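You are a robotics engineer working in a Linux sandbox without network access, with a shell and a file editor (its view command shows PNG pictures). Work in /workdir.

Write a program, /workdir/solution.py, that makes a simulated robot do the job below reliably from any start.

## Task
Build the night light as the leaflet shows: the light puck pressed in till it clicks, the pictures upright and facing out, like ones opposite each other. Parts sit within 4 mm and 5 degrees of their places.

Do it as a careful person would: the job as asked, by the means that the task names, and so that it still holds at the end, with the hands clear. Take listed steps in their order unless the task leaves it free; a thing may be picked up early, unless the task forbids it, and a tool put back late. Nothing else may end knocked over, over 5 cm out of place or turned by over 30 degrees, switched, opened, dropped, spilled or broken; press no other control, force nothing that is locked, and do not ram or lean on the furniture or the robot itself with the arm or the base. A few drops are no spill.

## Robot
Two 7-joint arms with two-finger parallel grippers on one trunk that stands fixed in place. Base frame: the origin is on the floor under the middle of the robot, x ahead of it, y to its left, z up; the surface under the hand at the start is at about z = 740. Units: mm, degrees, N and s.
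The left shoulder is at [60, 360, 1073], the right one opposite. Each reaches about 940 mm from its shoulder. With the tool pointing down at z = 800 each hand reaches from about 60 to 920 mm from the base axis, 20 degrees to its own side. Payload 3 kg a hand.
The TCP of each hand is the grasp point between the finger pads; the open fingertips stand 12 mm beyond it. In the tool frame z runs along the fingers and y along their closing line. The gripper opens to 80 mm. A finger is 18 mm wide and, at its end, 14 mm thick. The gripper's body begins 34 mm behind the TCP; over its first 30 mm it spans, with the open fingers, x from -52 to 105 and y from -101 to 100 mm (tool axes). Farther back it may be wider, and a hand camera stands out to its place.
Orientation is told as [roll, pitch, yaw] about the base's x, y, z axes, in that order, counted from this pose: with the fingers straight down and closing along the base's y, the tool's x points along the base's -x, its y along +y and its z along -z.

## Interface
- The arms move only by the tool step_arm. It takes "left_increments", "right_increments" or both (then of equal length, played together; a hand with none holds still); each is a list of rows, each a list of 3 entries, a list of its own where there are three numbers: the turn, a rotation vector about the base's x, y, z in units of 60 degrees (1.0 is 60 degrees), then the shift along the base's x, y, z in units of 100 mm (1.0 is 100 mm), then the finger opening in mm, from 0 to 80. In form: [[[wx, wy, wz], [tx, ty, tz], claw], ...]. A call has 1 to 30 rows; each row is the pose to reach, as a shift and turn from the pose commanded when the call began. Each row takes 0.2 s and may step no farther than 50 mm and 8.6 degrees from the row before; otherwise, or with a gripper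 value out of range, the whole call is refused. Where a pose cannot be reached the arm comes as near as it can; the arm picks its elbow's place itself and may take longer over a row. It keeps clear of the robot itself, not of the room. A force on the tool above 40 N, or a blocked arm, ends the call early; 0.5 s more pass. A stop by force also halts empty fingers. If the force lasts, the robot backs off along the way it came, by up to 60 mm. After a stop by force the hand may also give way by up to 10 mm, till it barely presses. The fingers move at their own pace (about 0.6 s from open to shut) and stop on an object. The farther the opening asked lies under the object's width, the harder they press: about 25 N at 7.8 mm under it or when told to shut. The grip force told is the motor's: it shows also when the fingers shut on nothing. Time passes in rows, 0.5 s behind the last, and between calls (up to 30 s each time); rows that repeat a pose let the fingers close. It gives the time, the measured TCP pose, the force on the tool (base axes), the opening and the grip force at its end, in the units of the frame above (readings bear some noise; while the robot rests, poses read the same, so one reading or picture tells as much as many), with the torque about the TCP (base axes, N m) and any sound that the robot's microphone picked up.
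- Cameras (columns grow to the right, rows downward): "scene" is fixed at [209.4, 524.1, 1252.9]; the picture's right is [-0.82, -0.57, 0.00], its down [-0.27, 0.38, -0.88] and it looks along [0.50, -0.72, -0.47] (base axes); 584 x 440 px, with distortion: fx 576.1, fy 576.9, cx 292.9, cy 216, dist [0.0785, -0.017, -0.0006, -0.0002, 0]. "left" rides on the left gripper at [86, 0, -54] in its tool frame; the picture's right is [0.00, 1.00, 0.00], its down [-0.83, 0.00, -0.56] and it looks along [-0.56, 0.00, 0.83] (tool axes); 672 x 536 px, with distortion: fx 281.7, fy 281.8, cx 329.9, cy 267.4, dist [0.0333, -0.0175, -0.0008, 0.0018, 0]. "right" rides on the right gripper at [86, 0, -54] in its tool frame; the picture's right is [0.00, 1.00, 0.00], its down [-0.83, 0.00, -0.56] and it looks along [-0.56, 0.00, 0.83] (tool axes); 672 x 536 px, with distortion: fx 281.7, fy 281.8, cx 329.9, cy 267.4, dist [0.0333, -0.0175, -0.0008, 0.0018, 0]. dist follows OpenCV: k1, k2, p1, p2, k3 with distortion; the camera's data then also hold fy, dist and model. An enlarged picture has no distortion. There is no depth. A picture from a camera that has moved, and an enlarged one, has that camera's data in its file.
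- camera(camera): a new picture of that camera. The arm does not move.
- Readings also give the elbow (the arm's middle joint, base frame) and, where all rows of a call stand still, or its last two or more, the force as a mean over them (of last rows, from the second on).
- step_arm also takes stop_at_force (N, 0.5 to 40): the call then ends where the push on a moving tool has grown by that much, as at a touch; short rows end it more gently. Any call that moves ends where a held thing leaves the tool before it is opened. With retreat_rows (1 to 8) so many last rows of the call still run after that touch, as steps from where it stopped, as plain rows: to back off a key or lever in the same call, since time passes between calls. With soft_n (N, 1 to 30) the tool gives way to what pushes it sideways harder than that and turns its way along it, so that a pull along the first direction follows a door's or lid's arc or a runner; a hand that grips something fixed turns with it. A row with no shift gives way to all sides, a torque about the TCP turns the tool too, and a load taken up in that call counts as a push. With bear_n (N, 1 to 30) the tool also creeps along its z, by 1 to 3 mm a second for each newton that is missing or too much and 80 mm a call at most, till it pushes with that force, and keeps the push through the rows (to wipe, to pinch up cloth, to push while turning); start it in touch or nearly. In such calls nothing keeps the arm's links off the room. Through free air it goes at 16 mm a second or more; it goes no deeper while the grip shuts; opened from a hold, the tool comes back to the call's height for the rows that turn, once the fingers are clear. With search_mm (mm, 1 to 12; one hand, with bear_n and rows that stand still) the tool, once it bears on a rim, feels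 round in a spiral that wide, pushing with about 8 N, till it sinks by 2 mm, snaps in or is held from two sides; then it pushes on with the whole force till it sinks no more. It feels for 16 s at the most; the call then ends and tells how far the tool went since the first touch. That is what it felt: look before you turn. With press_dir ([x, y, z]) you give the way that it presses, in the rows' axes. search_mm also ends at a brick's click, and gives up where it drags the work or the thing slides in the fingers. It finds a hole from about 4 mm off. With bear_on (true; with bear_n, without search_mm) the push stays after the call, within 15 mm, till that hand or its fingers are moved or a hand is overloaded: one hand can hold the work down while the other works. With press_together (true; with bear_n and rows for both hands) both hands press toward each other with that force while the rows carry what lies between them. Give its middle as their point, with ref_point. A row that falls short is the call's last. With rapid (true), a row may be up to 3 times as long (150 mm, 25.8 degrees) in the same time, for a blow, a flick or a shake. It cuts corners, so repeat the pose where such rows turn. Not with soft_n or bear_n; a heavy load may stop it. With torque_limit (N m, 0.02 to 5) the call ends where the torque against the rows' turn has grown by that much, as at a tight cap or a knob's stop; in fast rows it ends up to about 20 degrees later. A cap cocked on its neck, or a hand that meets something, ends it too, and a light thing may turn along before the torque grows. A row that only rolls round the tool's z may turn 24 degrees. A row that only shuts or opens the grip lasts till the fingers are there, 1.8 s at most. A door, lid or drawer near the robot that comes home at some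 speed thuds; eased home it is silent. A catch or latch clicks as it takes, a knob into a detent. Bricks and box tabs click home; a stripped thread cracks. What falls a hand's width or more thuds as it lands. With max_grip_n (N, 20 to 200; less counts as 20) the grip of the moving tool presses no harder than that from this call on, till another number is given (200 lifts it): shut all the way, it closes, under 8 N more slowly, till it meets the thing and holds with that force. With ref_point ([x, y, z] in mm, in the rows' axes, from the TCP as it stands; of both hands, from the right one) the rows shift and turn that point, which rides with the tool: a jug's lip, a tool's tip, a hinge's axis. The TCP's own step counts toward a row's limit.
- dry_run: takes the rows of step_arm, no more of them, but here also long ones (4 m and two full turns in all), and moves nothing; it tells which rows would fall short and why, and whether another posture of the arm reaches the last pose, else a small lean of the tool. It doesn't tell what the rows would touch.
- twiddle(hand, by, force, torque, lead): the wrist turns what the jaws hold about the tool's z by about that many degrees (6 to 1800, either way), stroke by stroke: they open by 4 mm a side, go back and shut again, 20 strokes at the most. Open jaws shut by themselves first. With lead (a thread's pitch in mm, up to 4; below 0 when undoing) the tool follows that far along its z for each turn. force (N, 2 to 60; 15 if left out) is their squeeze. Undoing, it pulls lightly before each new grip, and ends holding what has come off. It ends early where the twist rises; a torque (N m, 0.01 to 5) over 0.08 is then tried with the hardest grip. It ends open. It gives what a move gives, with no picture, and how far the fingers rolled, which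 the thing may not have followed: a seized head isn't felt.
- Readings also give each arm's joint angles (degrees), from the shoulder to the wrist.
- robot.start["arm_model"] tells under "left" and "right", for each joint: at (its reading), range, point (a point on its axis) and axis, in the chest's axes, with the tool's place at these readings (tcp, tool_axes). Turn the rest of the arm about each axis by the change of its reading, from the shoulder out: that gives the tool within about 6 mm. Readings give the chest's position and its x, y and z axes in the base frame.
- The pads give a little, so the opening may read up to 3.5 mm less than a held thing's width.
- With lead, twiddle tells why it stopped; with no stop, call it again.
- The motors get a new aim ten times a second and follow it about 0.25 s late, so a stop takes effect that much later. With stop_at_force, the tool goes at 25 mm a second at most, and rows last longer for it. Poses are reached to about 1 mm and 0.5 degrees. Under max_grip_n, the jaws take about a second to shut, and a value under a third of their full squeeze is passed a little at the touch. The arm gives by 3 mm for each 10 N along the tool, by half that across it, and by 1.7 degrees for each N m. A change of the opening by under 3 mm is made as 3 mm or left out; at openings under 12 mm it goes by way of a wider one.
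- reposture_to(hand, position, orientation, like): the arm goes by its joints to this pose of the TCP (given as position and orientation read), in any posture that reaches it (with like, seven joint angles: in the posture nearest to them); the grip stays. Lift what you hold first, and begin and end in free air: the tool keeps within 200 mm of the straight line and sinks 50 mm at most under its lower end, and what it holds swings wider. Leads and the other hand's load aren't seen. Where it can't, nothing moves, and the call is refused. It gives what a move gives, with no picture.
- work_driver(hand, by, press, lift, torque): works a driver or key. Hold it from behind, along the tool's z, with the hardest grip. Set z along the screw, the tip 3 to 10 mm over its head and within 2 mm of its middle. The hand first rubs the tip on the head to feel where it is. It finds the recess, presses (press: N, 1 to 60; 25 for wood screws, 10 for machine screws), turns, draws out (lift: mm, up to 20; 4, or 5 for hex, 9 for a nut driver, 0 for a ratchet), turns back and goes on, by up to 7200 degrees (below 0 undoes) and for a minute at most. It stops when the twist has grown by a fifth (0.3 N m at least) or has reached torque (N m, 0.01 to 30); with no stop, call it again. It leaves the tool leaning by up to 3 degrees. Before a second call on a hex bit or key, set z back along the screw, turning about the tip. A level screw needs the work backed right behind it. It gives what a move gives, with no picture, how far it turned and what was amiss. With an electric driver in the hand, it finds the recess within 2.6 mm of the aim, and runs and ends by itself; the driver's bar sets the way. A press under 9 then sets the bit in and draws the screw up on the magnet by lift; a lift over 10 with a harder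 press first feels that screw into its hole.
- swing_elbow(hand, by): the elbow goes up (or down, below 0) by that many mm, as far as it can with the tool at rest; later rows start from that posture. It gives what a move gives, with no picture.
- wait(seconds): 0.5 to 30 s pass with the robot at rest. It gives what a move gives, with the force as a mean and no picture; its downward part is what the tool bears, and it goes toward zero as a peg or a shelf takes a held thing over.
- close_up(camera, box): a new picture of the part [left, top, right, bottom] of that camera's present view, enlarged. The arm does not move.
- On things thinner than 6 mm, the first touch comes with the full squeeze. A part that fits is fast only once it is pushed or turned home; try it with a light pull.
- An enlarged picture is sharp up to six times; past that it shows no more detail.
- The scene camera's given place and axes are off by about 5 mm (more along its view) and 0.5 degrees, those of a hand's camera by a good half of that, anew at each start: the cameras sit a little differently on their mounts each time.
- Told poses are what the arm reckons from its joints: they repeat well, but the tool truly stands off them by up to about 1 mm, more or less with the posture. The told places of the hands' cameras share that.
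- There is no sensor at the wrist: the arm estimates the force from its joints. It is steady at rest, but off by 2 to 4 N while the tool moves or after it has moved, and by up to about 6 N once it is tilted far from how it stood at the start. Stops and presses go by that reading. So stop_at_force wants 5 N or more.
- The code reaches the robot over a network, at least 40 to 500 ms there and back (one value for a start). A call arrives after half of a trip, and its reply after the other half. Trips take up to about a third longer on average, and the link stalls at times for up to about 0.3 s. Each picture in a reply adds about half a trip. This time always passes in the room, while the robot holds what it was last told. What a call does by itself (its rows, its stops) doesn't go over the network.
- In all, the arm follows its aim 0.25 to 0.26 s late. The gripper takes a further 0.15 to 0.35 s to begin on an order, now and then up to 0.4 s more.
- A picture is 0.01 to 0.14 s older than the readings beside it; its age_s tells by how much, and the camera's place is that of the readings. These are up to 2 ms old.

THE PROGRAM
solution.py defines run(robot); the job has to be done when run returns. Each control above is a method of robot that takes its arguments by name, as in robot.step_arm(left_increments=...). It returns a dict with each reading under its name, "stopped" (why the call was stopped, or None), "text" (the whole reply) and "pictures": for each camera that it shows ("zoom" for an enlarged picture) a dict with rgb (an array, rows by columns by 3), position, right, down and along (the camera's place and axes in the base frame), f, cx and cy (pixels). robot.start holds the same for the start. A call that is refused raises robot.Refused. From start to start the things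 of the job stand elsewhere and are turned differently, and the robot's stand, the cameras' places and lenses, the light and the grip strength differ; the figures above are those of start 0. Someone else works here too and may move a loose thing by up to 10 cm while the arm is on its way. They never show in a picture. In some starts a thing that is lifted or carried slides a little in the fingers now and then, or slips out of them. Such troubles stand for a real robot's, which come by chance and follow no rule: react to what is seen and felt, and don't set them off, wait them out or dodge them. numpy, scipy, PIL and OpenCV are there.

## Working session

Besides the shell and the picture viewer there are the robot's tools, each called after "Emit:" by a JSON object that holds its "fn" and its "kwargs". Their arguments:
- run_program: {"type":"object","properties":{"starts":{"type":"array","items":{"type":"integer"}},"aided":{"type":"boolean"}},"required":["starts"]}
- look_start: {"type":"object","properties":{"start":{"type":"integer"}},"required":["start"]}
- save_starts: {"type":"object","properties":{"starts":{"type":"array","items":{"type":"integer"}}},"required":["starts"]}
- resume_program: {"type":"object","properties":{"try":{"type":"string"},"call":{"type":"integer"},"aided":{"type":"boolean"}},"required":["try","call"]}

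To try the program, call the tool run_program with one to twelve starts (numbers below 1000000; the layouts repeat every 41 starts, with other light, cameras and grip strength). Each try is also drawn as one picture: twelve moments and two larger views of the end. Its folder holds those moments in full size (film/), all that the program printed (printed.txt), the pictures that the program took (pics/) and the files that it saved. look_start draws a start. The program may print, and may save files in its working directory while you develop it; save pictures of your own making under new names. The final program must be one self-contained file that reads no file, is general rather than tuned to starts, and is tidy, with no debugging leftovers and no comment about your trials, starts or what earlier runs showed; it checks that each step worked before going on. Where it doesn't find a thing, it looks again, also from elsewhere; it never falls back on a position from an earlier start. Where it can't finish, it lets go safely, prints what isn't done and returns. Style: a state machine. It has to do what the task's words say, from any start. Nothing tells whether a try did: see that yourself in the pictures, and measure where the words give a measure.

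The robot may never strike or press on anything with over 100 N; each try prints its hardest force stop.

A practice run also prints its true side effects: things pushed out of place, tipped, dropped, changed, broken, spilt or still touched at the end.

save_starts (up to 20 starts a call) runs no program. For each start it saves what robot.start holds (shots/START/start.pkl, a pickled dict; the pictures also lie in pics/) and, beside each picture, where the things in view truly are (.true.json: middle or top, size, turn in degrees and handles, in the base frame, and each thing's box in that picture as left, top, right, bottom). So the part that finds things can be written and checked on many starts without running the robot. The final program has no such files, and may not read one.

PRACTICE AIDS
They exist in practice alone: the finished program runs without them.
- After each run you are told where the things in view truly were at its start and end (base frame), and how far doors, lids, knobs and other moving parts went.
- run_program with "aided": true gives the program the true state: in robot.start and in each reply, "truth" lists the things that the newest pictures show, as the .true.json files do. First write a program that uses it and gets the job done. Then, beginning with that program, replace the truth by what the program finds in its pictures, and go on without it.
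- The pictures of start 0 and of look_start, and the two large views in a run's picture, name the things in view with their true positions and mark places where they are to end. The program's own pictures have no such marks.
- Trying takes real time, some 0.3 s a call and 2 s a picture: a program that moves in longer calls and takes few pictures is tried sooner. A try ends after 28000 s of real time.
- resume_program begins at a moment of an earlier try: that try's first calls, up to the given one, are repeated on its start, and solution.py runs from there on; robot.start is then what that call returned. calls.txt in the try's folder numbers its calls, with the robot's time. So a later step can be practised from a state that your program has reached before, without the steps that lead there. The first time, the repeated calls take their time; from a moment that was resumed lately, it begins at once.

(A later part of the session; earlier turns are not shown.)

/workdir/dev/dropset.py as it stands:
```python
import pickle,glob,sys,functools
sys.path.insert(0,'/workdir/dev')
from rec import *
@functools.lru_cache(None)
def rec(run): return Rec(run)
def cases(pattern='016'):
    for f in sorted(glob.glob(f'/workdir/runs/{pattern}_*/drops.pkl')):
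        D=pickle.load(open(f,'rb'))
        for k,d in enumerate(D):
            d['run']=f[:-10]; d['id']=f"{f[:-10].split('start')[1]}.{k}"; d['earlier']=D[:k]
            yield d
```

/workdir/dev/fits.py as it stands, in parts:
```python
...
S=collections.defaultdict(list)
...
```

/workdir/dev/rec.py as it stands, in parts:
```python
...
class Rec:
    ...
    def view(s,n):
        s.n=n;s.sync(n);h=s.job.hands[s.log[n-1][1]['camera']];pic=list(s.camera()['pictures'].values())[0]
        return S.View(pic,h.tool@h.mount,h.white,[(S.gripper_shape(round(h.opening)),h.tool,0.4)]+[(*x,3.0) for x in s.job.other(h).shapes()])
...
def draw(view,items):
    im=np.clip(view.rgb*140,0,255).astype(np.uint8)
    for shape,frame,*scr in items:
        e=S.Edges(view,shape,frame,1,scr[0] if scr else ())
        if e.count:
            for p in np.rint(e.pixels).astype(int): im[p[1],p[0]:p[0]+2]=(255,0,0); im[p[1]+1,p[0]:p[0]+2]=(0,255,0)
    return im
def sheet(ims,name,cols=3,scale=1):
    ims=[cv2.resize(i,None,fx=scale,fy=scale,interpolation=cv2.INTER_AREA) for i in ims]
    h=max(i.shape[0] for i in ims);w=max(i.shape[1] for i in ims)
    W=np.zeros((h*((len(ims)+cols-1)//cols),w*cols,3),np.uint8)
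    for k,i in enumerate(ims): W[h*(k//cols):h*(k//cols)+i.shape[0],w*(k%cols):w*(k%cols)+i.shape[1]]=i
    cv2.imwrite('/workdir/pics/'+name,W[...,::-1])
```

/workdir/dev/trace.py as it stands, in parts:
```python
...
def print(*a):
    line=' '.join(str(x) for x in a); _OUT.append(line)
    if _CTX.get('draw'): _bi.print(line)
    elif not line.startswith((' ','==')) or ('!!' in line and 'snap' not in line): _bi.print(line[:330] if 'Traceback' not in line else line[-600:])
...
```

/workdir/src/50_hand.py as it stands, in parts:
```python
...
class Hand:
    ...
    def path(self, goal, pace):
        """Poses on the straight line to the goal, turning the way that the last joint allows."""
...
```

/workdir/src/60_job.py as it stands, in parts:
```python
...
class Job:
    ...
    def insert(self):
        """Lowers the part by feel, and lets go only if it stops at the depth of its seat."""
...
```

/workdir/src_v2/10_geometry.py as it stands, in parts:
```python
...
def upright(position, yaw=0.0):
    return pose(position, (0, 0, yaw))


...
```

Emit:
{"fn": "run_program", "kwargs": {"starts": [164,168,171,175,178,182], "aided": true}}

```text
start 164: the program ran to its end; ended at 548 s after 369 calls; force stops 0; side effects: none; picture: runs/019_start164/film.png
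truly, at the start (base frame, mm): lamp base middle [661.0, -70.0, 750.0], turned -162.0 degrees; yellow diffuser middle [629.0, 130.0, 772.0], turned -28.0 degrees; lamp post middle [695.0, 247.0, 794.0], turned -99.0 degrees; lamp post middle [688.0, 204.0, 794.0], turned -99.0 degrees; lamp post middle [681.0, 160.0, 794.0], turned -99.0 degrees; lamp post middle [674.0, 117.0, 794.0], turned -99.0 degrees; whale panel middle [725.0, -257.0, 785.0], turned -106.0 degrees; jellyfish panel middle [680.0, -244.0, 785.0], turned -106.0 degrees; jellyfish panel middle [592.0, -219.0, 785.0], turned -106.0 degrees; whale panel middle [636.0, -232.0, 785.0], turned -106.0 degrees; lamp roof middle [626.0, -351.0, 768.0], turned -106.0 degrees; light puck middle [644.0, 202.0, 761.0], turned -10.0 degrees; beige lamp tray middle [630.0, 190.0, 749.0], turned -99.0 degrees; green lamp tray middle [640.0, -301.0, 751.0], turned -106.0 degrees
truly, at the end (base frame, mm): lamp base middle [642.0, -73.0, 750.0], turned -161.0 degrees; yellow diffuser middle [777.0, -12.0, 755.0], turned -62.0 degrees; lamp post middle [586.0, -46.0, 796.0], turned -71.0 degrees; lamp post middle [688.0, 204.0, 794.0], turned -99.0 degrees; lamp post middle [681.0, 160.0, 794.0], turned -99.0 degrees; lamp post middle [674.0, 117.0, 794.0], turned -105.0 degrees; whale panel middle [653.0, -48.0, 761.0], turned -124.0 degrees; jellyfish panel middle [680.0, -243.0, 785.0], turned -106.0 degrees; jellyfish panel middle [650.0, 31.0, 759.0], turned 100.0 degrees; whale panel middle [635.0, -231.0, 785.0], turned -106.0 degrees; lamp roof middle [622.0, -352.0, 768.0], turned -107.0 degrees; light puck middle [647.0, 67.0, 757.0], turned -10.0 degrees; green lamp tray middle [639.0, -301.0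, 751.0], turned -106.0 degrees; beige lamp tray middle [630.0, 191.0, 749.0], turned -99.0 degrees
  !![38] l [643.2  42.6 895.5] [  0.2  13.8 164.9] F [ 0.4 -1.6 -0.5] o 17.7 0.0   thud q [  25   28    4  112  -10   27 -158]
  !![72] l [636.3  14.2 918.9] [  0.2 -26.4 -15.1] F [ 0.1 -2.  -1.3] o 34.0 0.1   thud, thud q [ 70  32 -38 117  31  15  -2]
  !![222] r [ 627.7 -155.3  945.8] [ 0.1  0.3 74. ] F [-0.4 -0.8  0.1] o 8.0 0.0   thud q [  7  18  13 114  -6  48 -50]
  !![320] r [642.6 -67.4 946.4] [-0.1  0.1 73.9] F [-1.7  0.8  0.7] o 8.0 0.1   thud q [ 15  26  14 102  -8  52 -42]
  !![350] r [ 622.7 -354.2  900.4] [-0.1  0.1 74. ] F [-0.5  0.2 -0.5] o 25.8 0.0   thud q [ -2  16   2 124  -1  39 -72]
Not fitted: puck, diffuser, post, post, post, panel, panel, panel, panel, roof

start 168: the program ran to its end; ended at 588 s after 320 calls; force stops 0; side effects: none; picture: runs/019_start168/film.png
truly, at the start (base frame, mm): lamp base middle [755.0, -13.0, 750.0], turned -25.0 degrees; yellow diffuser middle [669.0, 172.0, 772.0], turned -6.0 degrees; lamp post middle [787.0, 297.0, 794.0], turned -93.0 degrees; lamp post middle [785.0, 254.0, 794.0], turned -93.0 degrees; lamp post middle [783.0, 210.0, 794.0], turned -93.0 degrees; lamp post middle [781.0, 166.0, 794.0], turned -93.0 degrees; whale panel middle [804.0, -208.0, 785.0], turned -108.0 degrees; jellyfish panel middle [760.0, -193.0, 785.0], turned -108.0 degrees; jellyfish panel middle [673.0, -164.0, 785.0], turned -108.0 degrees; whale panel middle [716.0, -179.0, 785.0], turned -108.0 degrees; lamp roof middle [701.0, -298.0, 768.0], turned -108.0 degrees; light puck middle [691.0, 276.0, 761.0], turned -93.0 degrees; green lamp tray middle [717.0, -249.0, 751.0], turned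 -108.0 degrees; beige lamp tray middle [729.0, 234.0, 749.0], turned -93.0 degrees
truly, at the end (base frame, mm): lamp base middle [693.0, 18.0, 750.0], turned -49.0 degrees; yellow diffuser middle [673.0, 173.0, 772.0], turned -4.0 degrees; lamp post middle [788.0, 300.0, 794.0], turned -93.0 degrees; lamp post middle [786.0, 270.0, 798.0], turned -93.0 degrees; lamp post middle [783.0, 209.0, 794.0], turned -90.0 degrees; lamp post middle [732.0, 218.0, 752.0], turned 12.0 degrees; whale panel middle [810.0, -19.0, 743.0], turned 53.0 degrees; jellyfish panel middle [878.0, -84.0, 741.0], turned -76.0 degrees; jellyfish panel middle [675.0, -164.0, 785.0], turned -109.0 degrees; whale panel middle [683.0, -253.0, 769.0], turned 164.0 degrees; lamp roof middle [698.0, -305.0, 768.0], turned -109.0 degrees; light puck middle [694.0, 276.0, 761.0], turned -93.0 degrees
  !![35] l [694.2 274.9 866.8] [  0.    0.3 -15.3] F [-2.1  1.5 -0.7] o 17.0 0.0   thud q [  8  31  -1 107   0  43  -8]
GRASP: the post is not where it was
  !![231] r [ 715.1 -179.1  937.2] [ 0.1  0.4 71.9] F [-0.1  3.3 -0.5] o 0.0 19.7  stopped in row 3 (right hand): the held thing left the tool; the commanded pose is now the measured one  q [  3  32  14  95  -9  55 -51]
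CARRY: the right hand lost its part
  !![251] r [ 760.2 -192.1  939.6] [ 0.1 -0.1 72. ] F [ 0.2  1.4 -0.3] o 8.0 0.1   thud q [  3  39  14  82 -10  60 -53]
  !![275] r [ 802.2 -212.4  911.6] [-0.2  0.1 71.6] F [-0.1  2.5  0.3] o 8.0 0.0   thud q [  4  48  10  70  -9  63 -56]
Not fitted: puck, diffuser, post, post, post, post, panel, panel, panel, panel, roof

start 171: the program ran to its end; ended at 559 s after 345 calls; force stops 0; side effects: ll panel3 on the floor; picture: runs/019_start171/film.png
truly, at the start (base frame, mm): lamp base middle [736.0, -30.0, 750.0], turned 47.0 degrees; yellow diffuser middle [698.0, 208.0, 772.0], turned 92.0 degrees; lamp post middle [736.0, 246.0, 794.0], turned -90.0 degrees; lamp post middle [736.0, 202.0, 794.0], turned -90.0 degrees; lamp post middle [736.0, 158.0, 794.0], turned -90.0 degrees; lamp post middle [736.0, 114.0, 794.0], turned -90.0 degrees; whale panel middle [771.0, -260.0, 785.0], turned -114.0 degrees; jellyfish panel middle [729.0, -241.0, 785.0], turned -114.0 degrees; jellyfish panel middle [645.0, -205.0, 785.0], turned -114.0 degrees; whale panel middle [687.0, -223.0, 785.0], turned -114.0 degrees; lamp roof middle [661.0, -340.0, 768.0], turned -114.0 degrees; light puck middle [621.0, 237.0, 761.0], turned 69.0 degrees; green lamp tray middle [681.0, -293.0, 751.0], turned -114.0 degrees; beige lamp tray middle [681.0, 180.0, 749.0], turned -90.0 degrees
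truly, at the end (base frame, mm): lamp base middle [674.0, -32.0, 750.0], turned 35.0 degrees; yellow diffuser middle [698.0, 208.0, 772.0], turned 92.0 degrees; lamp post middle [685.0, 29.0, 796.0], turned -145.0 degrees; lamp post middle [612.0, -20.0, 796.0], turned -55.0 degrees; lamp post middle [736.0, 158.0, 794.0], turned -89.0 degrees; lamp post middle [663.0, -93.0, 796.0], turned -55.0 degrees; whale panel middle [768.0, -261.0, 793.0], turned -113.0 degrees; jellyfish panel middle [806.0, 43.0, 741.0], turned 117.0 degrees; jellyfish panel middle [641.0, -205.0, 785.0], turned -113.0 degrees; whale panel middle [246.0, -157.0, 7.0], turned -98.0 degrees; lamp roof middle [631.0, -290.0, 805.0], turned -108.0 degrees; light puck middle [674.0, -32.0, 771.0], turned 58.0 degrees; green lamp tray middle [680.0, -292.0, 751.0], turned -113.0 degrees
GRASP: the diffuser is not where it was
  !![244] r [644.5 -82.1 944.7] [ 0.   0.1 66.9] F [-1.9  0.   2.5] o 8.0 0.0   thud q [ 23  25   3 104  -1  52 -40]
  !![299] r [ 772.1 -254.9  938.1] [-0.2  0.2 66.9] F [0.  1.6 1.7] o 8.0 0.1   thud q [-125  -75   97   78   74   86  -88]
Not fitted: diffuser, post, panel, panel, panel, panel, roof

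start 175: the program ran to its end; ended at 588 s after 374 calls; force stops 0; side effects: none; picture: runs/019_start175/film.png
truly, at the start (base frame, mm): lamp base middle [730.0, -28.0, 750.0], turned -164.0 degrees; yellow diffuser middle [676.0, 155.0, 772.0], turned -24.0 degrees; lamp post middle [786.0, 246.0, 794.0], turned -90.0 degrees; lamp post middle [786.0, 202.0, 794.0], turned -90.0 degrees; lamp post middle [786.0, 158.0, 794.0], turned -90.0 degrees; lamp post middle [786.0, 114.0, 794.0], turned -90.0 degrees; whale panel middle [803.0, -241.0, 785.0], turned -102.0 degrees; jellyfish panel middle [758.0, -232.0, 785.0], turned -102.0 degrees; jellyfish panel middle [668.0, -212.0, 785.0], turned -102.0 degrees; whale panel middle [713.0, -222.0, 785.0], turned -102.0 degrees; lamp roof middle [710.0, -342.0, 768.0], turned -102.0 degrees; light puck middle [691.0, 220.0, 761.0], turned -90.0 degrees; beige lamp tray middle [731.0, 180.0, 749.0], turned -90.0 degrees; night light leaflet middle [1030.0, 84.0, 873.0], turned -90.0 degrees
truly, at the end (base frame, mm): lamp base middle [682.0, -11.0, 750.0], turned -163.0 degrees; yellow diffuser middle [682.0, -10.0, 800.0], turned -33.0 degrees; lamp post middle [627.0, 18.0, 796.0], turned -72.0 degrees; lamp post middle [697.0, 26.0, 768.0], turned -141.0 degrees; lamp post middle [711.0, 45.0, 796.0], turned 19.0 degrees; lamp post middle [737.0, -40.0, 796.0], turned 17.0 degrees; whale panel middle [804.0, -241.0, 785.0], turned -102.0 degrees; jellyfish panel middle [733.0, -209.0, 766.0], turned 110.0 degrees; jellyfish panel middle [677.0, -108.0, 753.0], turned -123.0 degrees; whale panel middle [676.0, -208.0, 763.0], turned -101.0 degrees; lamp roof middle [711.0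, -342.0, 768.0], turned -102.0 degrees; light puck middle [682.0, -11.0, 771.0], turned -104.0 degrees
  !![228] r [ 697.3 -101.6  946.6] [ 0.1  0.1 77.9] F [-0.9  0.8  0.6] o 8.1 0.0   thud q [ -8  38  38  92 -26  60 -41]
  !![355] r [ 711.9 -338.6  878.9] [ 0.2 -0.1 78.1] F [-0.5  0.1  1.3] o 25.8 0.0   thud q [-20  34  24 103 -18  47 -65]
Not fitted: post, panel, panel, panel, panel, roof

start 178: the program ran to its end; ended at 606 s after 374 calls; force stops 0; side effects: none; picture: runs/019_start178/film.png
truly, at the start (base frame, mm): lamp base middle [646.0, -35.0, 750.0], turned 127.0 degrees; yellow diffuser middle [589.0, 177.0, 772.0], turned 172.0 degrees; lamp post middle [679.0, 246.0, 794.0], turned -96.0 degrees; lamp post middle [675.0, 202.0, 794.0], turned -96.0 degrees; lamp post middle [671.0, 158.0, 794.0], turned -96.0 degrees; lamp post middle [666.0, 115.0, 794.0], turned -96.0 degrees; whale panel middle [711.0, -222.0, 785.0], turned -88.0 degrees; jellyfish panel middle [665.0, -224.0, 785.0], turned -88.0 degrees; jellyfish panel middle [573.0, -227.0, 785.0], turned -88.0 degrees; whale panel middle [619.0, -225.0, 785.0], turned -88.0 degrees; lamp roof middle [647.0, -342.0, 768.0], turned -88.0 degrees; light puck middle [582.0, 230.0, 761.0], turned -96.0 degrees; beige lamp tray middle [618.0, 186.0, 749.0], turned -96.0 degrees; green lamp tray middle [645.0, -290.0, 751.0], turned -88.0 degrees
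truly, at the end (base frame, mm): lamp base middle [646.0, -35.0, 750.0], turned 127.0 degrees; yellow diffuser middle [587.0, 166.0, 772.0], turned 173.0 degrees; lamp post middle [610.0, 41.0, 789.0], turned -95.0 degrees; lamp post middle [665.0, 64.0, 748.0], turned 160.0 degrees; lamp post middle [655.0, 26.0, 796.0], turned -53.0 degrees; lamp post middle [563.0, 28.0, 748.0], turned 4.0 degrees; whale panel middle [710.0, -218.0, 794.0], turned -87.0 degrees; jellyfish panel middle [664.0, -223.0, 785.0], turned -86.0 degrees; jellyfish panel middle [509.0, -194.0, 748.0], turned -86.0 degrees; whale panel middle [618.0, -225.0, 794.0], turned -86.0 degrees; lamp roof middle [648.0, -338.0, 768.0], turned -91.0 degrees; light puck middle [646.0, -35.0, 771.0], turned -89.0 degrees; green lamp tray middle [645.0, -290.0, 751.0], turned -86.0 degrees; beige lamp tray middle [618.0, 186.0, 749.0], turned -96.0 degrees
  !![66] l [587.6 173.1 894.1] [ -0.2   0.  -15.2] F [-0.6 -1.  -1.8] o 33.4 0.0   thud q [ 14  17   6 125  -2  38   6]
  !![102] l [703.1 -32.9 959.7] [ -0.2   0.2 -95.8] F [ 0.3 -1.3 -0.8] o 21.0 0.0   thud q [ 21  46  16  68 -12  68 -59]
  !![166] l [660.   80.6 960.9] [  0.    0.  -95.7] F [ 1.3 -2.5 -2.6] o 21.0 0.1   thud q [  9  27  19  99 -10  56 -64]
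  !![195] l [608.7  41.2 960.6] [-0.4  0.1 -5.4] F [ 0.9 -1.2 -2. ] o 21.0 0.1   thud q [ 31  21  -1 106   1  52  24]
  !![291] r [ 661.7 -224.8  945.2] [ 0.2 -0.3 93.7] F [ 0.3 -0.3  0.4] o 7.9 0.0   thud q [-10  22  24 111 -11  50 -74]
  !![354] r [ 649.9 -341.3  880.7] [ 0.  -0.3 93.5] F [0.4 0.2 0.6] o 25.8 0.1   thud q [-16  23  18 118 -11  40 -85]
Not fitted: diffuser, post, post, post, panel, panel, panel, panel, roof

start 182: the program ran to its end; ended at 572 s after 381 calls; force stops 0; side effects: none; picture: runs/019_start182/film.png
truly, at the start (base frame, mm): lamp base middle [702.0, -125.0, 750.0], turned -88.0 degrees; yellow diffuser middle [582.0, 27.0, 772.0], turned -7.0 degrees; lamp post middle [676.0, 146.0, 794.0], turned -103.0 degrees; lamp post middle [666.0, 103.0, 794.0], turned -103.0 degrees; lamp post middle [656.0, 60.0, 794.0], turned -103.0 degrees; lamp post middle [646.0, 17.0, 794.0], turned -103.0 degrees; whale panel middle [713.0, -322.0, 785.0], turned -78.0 degrees; jellyfish panel middle [668.0, -331.0, 785.0], turned -78.0 degrees; jellyfish panel middle [578.0, -350.0, 785.0], turned -78.0 degrees; whale panel middle [623.0, -340.0, 785.0], turned -78.0 degrees; lamp roof middle [670.0, -451.0, 768.0], turned -78.0 degrees; light puck middle [568.0, 123.0, 761.0], turned 6.0 degrees; green lamp tray middle [659.0, -400.0, 751.0], turned -78.0 degrees; beige lamp tray middle [608.0, 94.0, 749.0], turned -103.0 degrees
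truly, at the end (base frame, mm): lamp base middle [621.0, -95.0, 750.0], turned -89.0 degrees; yellow diffuser middle [446.0, -7.0, 755.0], turned 168.0 degrees; lamp post middle [593.0, 66.0, 752.0], turned 167.0 degrees; lamp post middle [607.0, 116.0, 752.0], turned -105.0 degrees; lamp post middle [655.0, -39.0, 768.0], turned -142.0 degrees; lamp post middle [589.0, 28.0, 757.0], turned -99.0 degrees; whale panel middle [714.0, -321.0, 785.0], turned -78.0 degrees; jellyfish panel middle [667.0, -328.0, 794.0], turned -78.0 degrees; jellyfish panel middle [579.0, -350.0, 785.0], turned -78.0 degrees; whale panel middle [623.0, -341.0, 785.0], turned -78.0 degrees; lamp roof middle [666.0, -447.0, 768.0], turned -78.0 degrees; light puck middle [621.0, -95.0, 771.0], turned -24.0 degrees; green lamp tray middle [659.0, -400.0, 751.0], turned -78.0 degrees
  !![76] l [594.7 -11.2 917.2] [ 0.2  0.  45.3] F [-0.1 -1.4  1.8] o 33.4 0.1   thud q [ 41  28  -7 103   4  49  77]
  !![135] l [662.6 -15.8 958.6] [  -0.2   -0.1 -103.1] F [0.8 2.  0.6] o 20.9 0.1   thud q [ 19  36  16  85 -11  61 -65]
  !![164] l [663.4 100.8 948.5] [  -0.3   -0.2 -103.3] F [ 3.1  1.2 -0.4] o 20.9 0.0   thud q [ 14  26  11 101  -6  54 -77]
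  !![193] l [653.   99.8 943.3] [  0.2   0.2 -13.2] F [ 1.8 -1.5 -1.5] o 20.9 0.2   thud q [ 31  25  -8 104   4  52   8]
Not fitted: diffuser, post, post, post, post, panel, panel, panel, panel, roof
```

```bash
cd /workdir && python3 - <<'E'
import sys;sys.path.insert(0,'/workdir/dev')
from dropset import *
ims=[]
for d in cases('019'):
    if not d['true']: print(d['id'],'none'); continue
    R=rec(d['run']); t=d['true']
    v=R.view(d['close'][min(1,len(d['close'])-1)]); im=np.clip(v.rgb*120,0,255).astype(np.uint8)
    cv2.putText(im,f"{d['id']} {d['name']} t{t['tilt']} n{len(d['wide'])}",(5,40),0,1.4,(255,0,0),3); ims.append(im)
print(len(ims)); sheet(ims,'t.png',8,0.29)
E
n=$(grep -n 'GRASP: the diffuser is not' runs/019_start171/trace.txt | cut -d: -f1); sed -n "$((n-10)),$((n))p" runs/019_start171/trace.txt | cut -c1-200
```

```text
    [58] l [694.3 208.6 874.3] [   0.4   13.8 -179.9] F [-0.1  0.8 -0.5] o 80.0 0.0    q [ -14   32   28  113  -35   28 -142]
    [59] l [695.6 209.7 852.4] [  -0.2   14.1 -179.9] F [ 0.   0.6 -1.8] o 80.0 0.1    q [ -12   34   25  112  -38   27 -140]
    fit[60] DIFFUSER at [698.37 207.98 744.  ] yaw 0.0 lean [-0.  0.] moved [ 3.06 -1.02 -0.  ] [-0. -0.  0.] support 0.68
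    fit[61] DIFFUSER at [695.72 209.07 744.01] yaw 0.0 lean [-0.  0.] moved [0.41 0.07 0.01] [-0.  0.  0.] support 0.39
== grasp diffuser [61] cpu 13
    [62] l [695.6 209.9 852.4] [  -0.2   14.  -179.9] F [ 0.7  0.5 -1.8] o 46.1 0.1    q [ -12   34   25  112  -38   27 -140]
    [63] l [698.8 207.1 839.3] [  -0.3   14.  -179.9] F [ 0.1  0.3 -0.9] o 46.1 0.0    q [ -11   36   24  111  -39   26 -139]
    [64] l [698.3 209.  818.6] [  0.2  14.  179.8] F [ 0.4  1.6 -1. ] o 46.1 0.1    q [ -10   39   23  111  -40   24 -138]
    [65] l [698.8 207.9 818.9] [  0.2  14.  179.8] F [-0.2  0.9 -1. ] o 46.1 0.0    q [ -10   39   23  110  -40   24 -138]
    fit[66] DIFFUSER at [698.02 208.29 744.  ] yaw 0.0 lean [-0. -0.] moved [-0.36  0.32  0.01] [-0. -0. -0.] support 0.49
GRASP: the diffuser is not where it wasTraceback (most recent call last):
  File "<stdin>", line 7, in <module>
IndexError: list index out of range
```

View /workdir/pics/t.png

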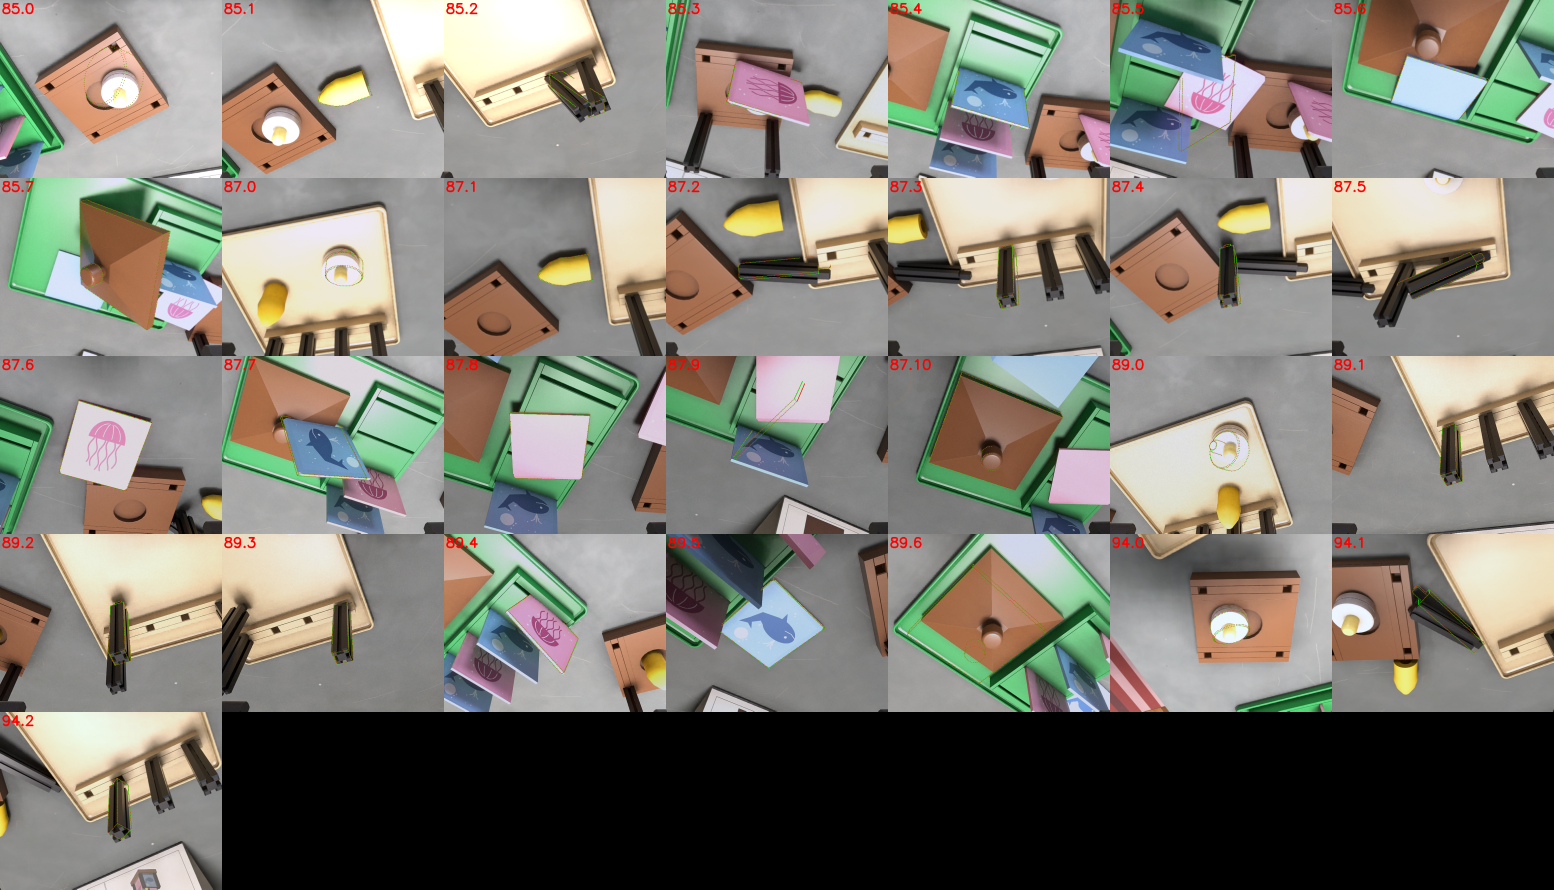

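```bash
cd /workdir && python3 - <<'E'
import sys;sys.path.insert(0,'/workdir/dev')
from dropset import *
R=rec('runs/019_start171'); ims=[]
for n in (60,66):
    v=R.view(n); ims+=[np.clip(v.rgb*110,0,255).astype(np.uint8), draw(v,[(S.DIFFUSER,S.upright((698.02,208.29,744)))])]
sheet(ims,'t2.png',4,0.58)
E
cat dev/fits.py; python3 dev/fits.py runs/01[458]_start* 2>&1 | cut -c1-170 | head -50
```

```text
"""fits.py RUN...: statistics of the fits per state and shape."""
import sys,re,numpy as np,collections
S=collections.defaultdict(list)
for d in sys.argv[1:]:
    st=None
    for l in open(d+'/trace.txt'):
        m=re.match(r'== (\w+) (\w*)',l)
        if m: st=m.group(1)+' '+m.group(2); k=0
        m=re.match(r'\s+fit\[(\d+)\] (\w+) .* moved \[(.*?)\] \[(.*?)\] support (\S+)',l)
        if m: S[st,m.group(2)].append((float(m.group(5)),np.linalg.norm(np.array(m.group(3).split(),float)),np.linalg.norm(np.array(m.group(4).split(),float)),d.split('start')[1]+':'+m.group(1)))
for (st,sh),v in S.items():
    a=np.array([x[:3] for x in v])
    print(f"{st:17s}{sh:13s} n{len(v):4d} sup min {a[:,0].min():.2f} p10 {np.percentile(a[:,0],10):.2f} med {np.median(a[:,0]):.2f} ({v[a[:,0].argmin()][3]}) | mv med {np.median(a[:,1]):.1f} max {a[:,1].max():.1f} ({v[a[:,1].argmax()][3]}) | rot max {a[:,2].max():.1f} ({v[a[:,2].argmax()][3]})")
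survey puck      pads          n  64 sup min 0.71 p10 0.75 med 0.77 (132:4) | mv med 4.0 max 9.5 (57:4) | rot max 0.5 (58:2)
survey puck      PUCK          n  40 sup min 0.29 p10 0.60 med 0.85 (59:34) | mv med 1.3 max 4.9 (134:41) | rot max 0.0 (48:6)
survey puck      DIFFUSER      n  37 sup min 0.51 p10 0.66 med 0.80 (51:21) | mv med 2.6 max 8.5 (136:6) | rot max 0.0 (48:6)
survey puck      ROOF          n  37 sup min 0.73 p10 0.85 med 0.93 (129:6) | mv med 3.4 max 7.1 (59:30) | rot max 2.8 (49:6)
make_room puck   BASE          n  74 sup min 0.12 p10 0.94 med 0.98 (51:14) | mv med 1.2 max 4.5 (60:11) | rot max 2.6 (59:11)
locate puck      PUCK          n  44 sup min 0.00 p10 0.71 med 0.82 (59:24) | mv med 1.6 max 26.4 (59:25) | rot max 0.0 (48:25)
grasp puck       PUCK          n  33 sup min 0.83 p10 0.86 med 0.91 (84:31) | mv med 0.4 max 1.3 (48:30) | rot max 0.0 (48:30)
align puck       BASE          n  64 sup min 0.90 p10 0.93 med 0.96 (55:23) | mv med 0.6 max 3.6 (57:22) | rot max 2.4 (59:51)
align puck       PUCK          n 104 sup min 0.52 p10 0.90 med 0.94 (140:29) | mv med 1.1 max 7.8 (133:39) | rot max 7.3 (84:43)
locate diffuser  DIFFUSER      n  35 sup min 0.00 p10 0.76 med 0.87 (129:47) | mv med 2.4 max 30.6 (129:48) | rot max 0.0 (48:64)
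grasp diffuser   DIFFUSER      n  32 sup min 0.77 p10 0.92 med 0.99 (48:74) | mv med 0.5 max 1.6 (52:71) | rot max 0.0 (48:70)
align diffuser   BASE          n  67 sup min 0.85 p10 0.90 med 0.97 (48:85) | mv med 0.9 max 2.8 (130:83) | rot max 0.2 (56:82)
align diffuser   DIFFUSER      n 108 sup min 0.55 p10 0.72 med 0.99 (129:71) | mv med 0.7 max 19.1 (82:81) | rot max 3.3 (60:79)
check diffuser   BASE          n  32 sup min 0.87 p10 0.94 med 0.97 (48:97) | mv med 0.7 max 1.8 (54:91) | rot max 0.1 (139:73)
check diffuser   DIFFUSER      n  52 sup min 0.82 p10 0.84 med 0.95 (133:89) | mv med 0.9 max 7.0 (60:93) | rot max 2.1 (60:93)
locate post      POST          n 128 sup min 0.81 p10 0.88 med 0.91 (49:127) | mv med 2.0 max 6.4 (50:95) | rot max 2.7 (83:151)
grasp post       POST          n 128 sup min 0.77 p10 0.89 med 0.93 (83:156) | mv med 0.6 max 2.7 (48:104) | rot max 3.9 (49:133)
align post       BASE          n 263 sup min 0.83 p10 0.91 med 0.97 (55:153) | mv med 0.6 max 3.6 (130:118) | rot max 0.7 (51:238)
align post       POST          n 430 sup min 0.44 p10 0.77 med 0.89 (132:106) | mv med 0.9 max 19.5 (84:104) | rot max 4.5 (82:205)
check post       BASE          n 127 sup min 0.83 p10 0.91 med 0.98 (137:174) | mv med 0.6 max 1.8 (56:158) | rot max 0.5 (51:215)
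check post       POST          n 207 sup min 0.79 p10 0.92 med 0.94 (60:124) | mv med 0.7 max 8.4 (60:124) | rot max 1.1 (60:124)
locate panel     PANEL         n 124 sup min 0.50 p10 0.95 med 0.99 (59:351) | mv med 3.0 max 24.5 (59:352) | rot max 2.0 (136:317)
grasp panel      PANEL         n 121 sup min 0.74 p10 0.98 med 1.00 (59:358) | mv med 0.6 max 4.8 (140:238) | rot max 2.1 (59:358)
align panel      GATE          n 502 sup min 0.65 p10 0.87 med 0.92 (59:389) | mv med 1.2 max 4.5 (53:304) | rot max 1.3 (50:270)
align panel      PANEL         n 472 sup min 0.30 p10 0.47 med 0.93 (59:426) | mv med 1.7 max 18.6 (59:402) | rot max 6.0 (59:402)
check panel      BASE          n 116 sup min 0.86 p10 0.92 med 0.97 (60:317) | mv med 1.0 max 2.1 (138:247) | rot max 0.7 (140:227)
check panel      GATE          n 232 sup min 0.76 p10 0.85 med 0.91 (60:319) | mv med 0.9 max 3.5 (53:255) | rot max 1.4 (50:284)
check panel      PANEL         n 188 sup min 0.67 p10 0.87 med 0.98 (130:302) | mv med 1.4 max 6.2 (58:292) | rot max 1.3 (50:255)
survey panel     BASE          n  24 sup min 0.70 p10 0.84 med 0.93 (59:407) | mv med 2.9 max 11.4 (59:419) | rot max 3.5 (59:371)
survey panel     PANEL         n  10 sup min 0.23 p10 0.23 med 0.50 (48:299) | mv med 5.4 max 9.8 (140:245) | rot max 4.8 (48:299)
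survey panel     ROOF          n  12 sup min 0.73 p10 0.75 med 0.95 (140:245) | mv med 3.9 max 6.0 (59:407) | rot max 2.5 (59:407)
locate roof      ROOF          n  37 sup min 0.63 p10 0.65 med 0.92 (48:356) | mv med 2.5 max 7.2 (136:352) | rot max 1.2 (136:353)
grasp roof       ROOF          n  30 sup min 0.69 p10 0.76 med 0.93 (82:360) | mv med 0.4 max 1.8 (82:360) | rot max 0.1 (138:353)
align roof       CORNER_POSTS  n  57 sup min 0.87 p10 0.92 med 0.95 (50:371) | mv med 1.6 max 5.6 (50:371) | rot max 0.6 (131:387)
align roof       ROOF          n 137 sup min 0.28 p10 0.37 med 0.84 (54:376) | mv med 4.5 max 16.0 (129:377) | rot max 7.2 (58:343)
check roof       BASE          n  28 sup min 0.90 p10 0.95 med 0.99 (136:380) | mv med 1.0 max 4.0 (136:380) | rot max 0.1 (50:383)
check roof       CORNER_POSTS  n  28 sup min 0.91 p10 0.95 med 0.98 (50:385) | mv med 1.9 max 5.5 (136:382) | rot max 0.6 (131:400)
check roof       ROOF          n  46 sup min 0.71 p10 0.83 med 0.94 (136:382) | mv med 1.1 max 6.8 (136:382) | rot max 1.0 (50:385)
survey post      BASE          n  48 sup min 0.72 p10 0.80 med 0.87 (58:231) | mv med 2.0 max 13.1 (58:243) | rot max 2.2 (58:183)
survey post      POST          n  48 sup min 0.17 p10 0.24 med 0.32 (58:195) | mv med 5.4 max 7.6 (58:231) | rot max 11.4 (58:191)
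survey post      ROOF          n  24 sup min 0.87 p10 0.89 med 0.92 (58:259) | mv med 3.3 max 5.0 (58:271) | rot max 1.4 (58:195)
survey roof      BASE          n   4 sup min 0.79 p10 0.83 med 0.92 (60:373) | mv med 3.4 max 11.0 (60:373) | rot max 3.8 (60:373)
survey roof      ROOF          n   4 sup min 0.33 p10 0.34 med 0.63 (60:373) | mv med 5.7 max 8.6 (60:373) | rot max 2.6 (131:365)
survey diffuser  BASE          n   2 sup min 0.97 p10 0.97 med 0.97 (129:53) | mv med 1.4 max 1.8 (129:53) | rot max 0.4 (129:53)
survey diffuser  DIFFUSER      n   2 sup min 0.40 p10 0.44 med 0.59 (129:53) | mv med 3.6 max 6.0 (129:53) | rot max 0.0 (129:53)
survey diffuser  ROOF          n   1 sup min 0.91 p10 0.91 med 0.91 (129:53) | mv med 3.1 max 3.1 (129:53) | rot max 0.0 (129:53)
make_room panel  BASE          n   3 sup min 0.66 p10 0.69 med 0.80 (129:215) | mv med 1.8 max 2.5 (129:215) | rot max 0.7 (129:223)
```

View /workdir/pics/t2.png

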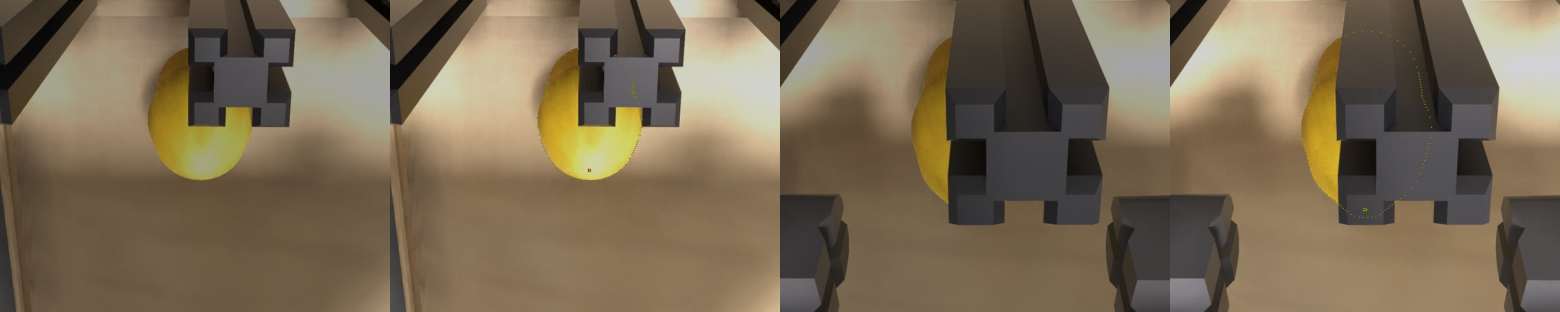

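```bash
cd /workdir && python3 - <<'E'
import sys;sys.path.insert(0,'/workdir/dev')
from dropset import *
ims=[]
for d in cases('019'):
    if not d['true'] or not d['close']: print(d['id'],'none'); continue
    R=rec(d['run']); t=d['true']
    v=R.view(d['close'][min(1,len(d['close'])-1)]); im=np.clip(v.rgb*120,0,255).astype(np.uint8)
    cv2.putText(im,f"{d['id']} {d['name']} t{t['tilt']} n{len(d['wide'])}",(5,40),0,1.4,(255,0,0),3); ims.append(im)
print(len(ims)); sheet(ims,'t.png',8,0.29)
E
```

```text
168.6 none
168.7 none
171.3 none
47
```

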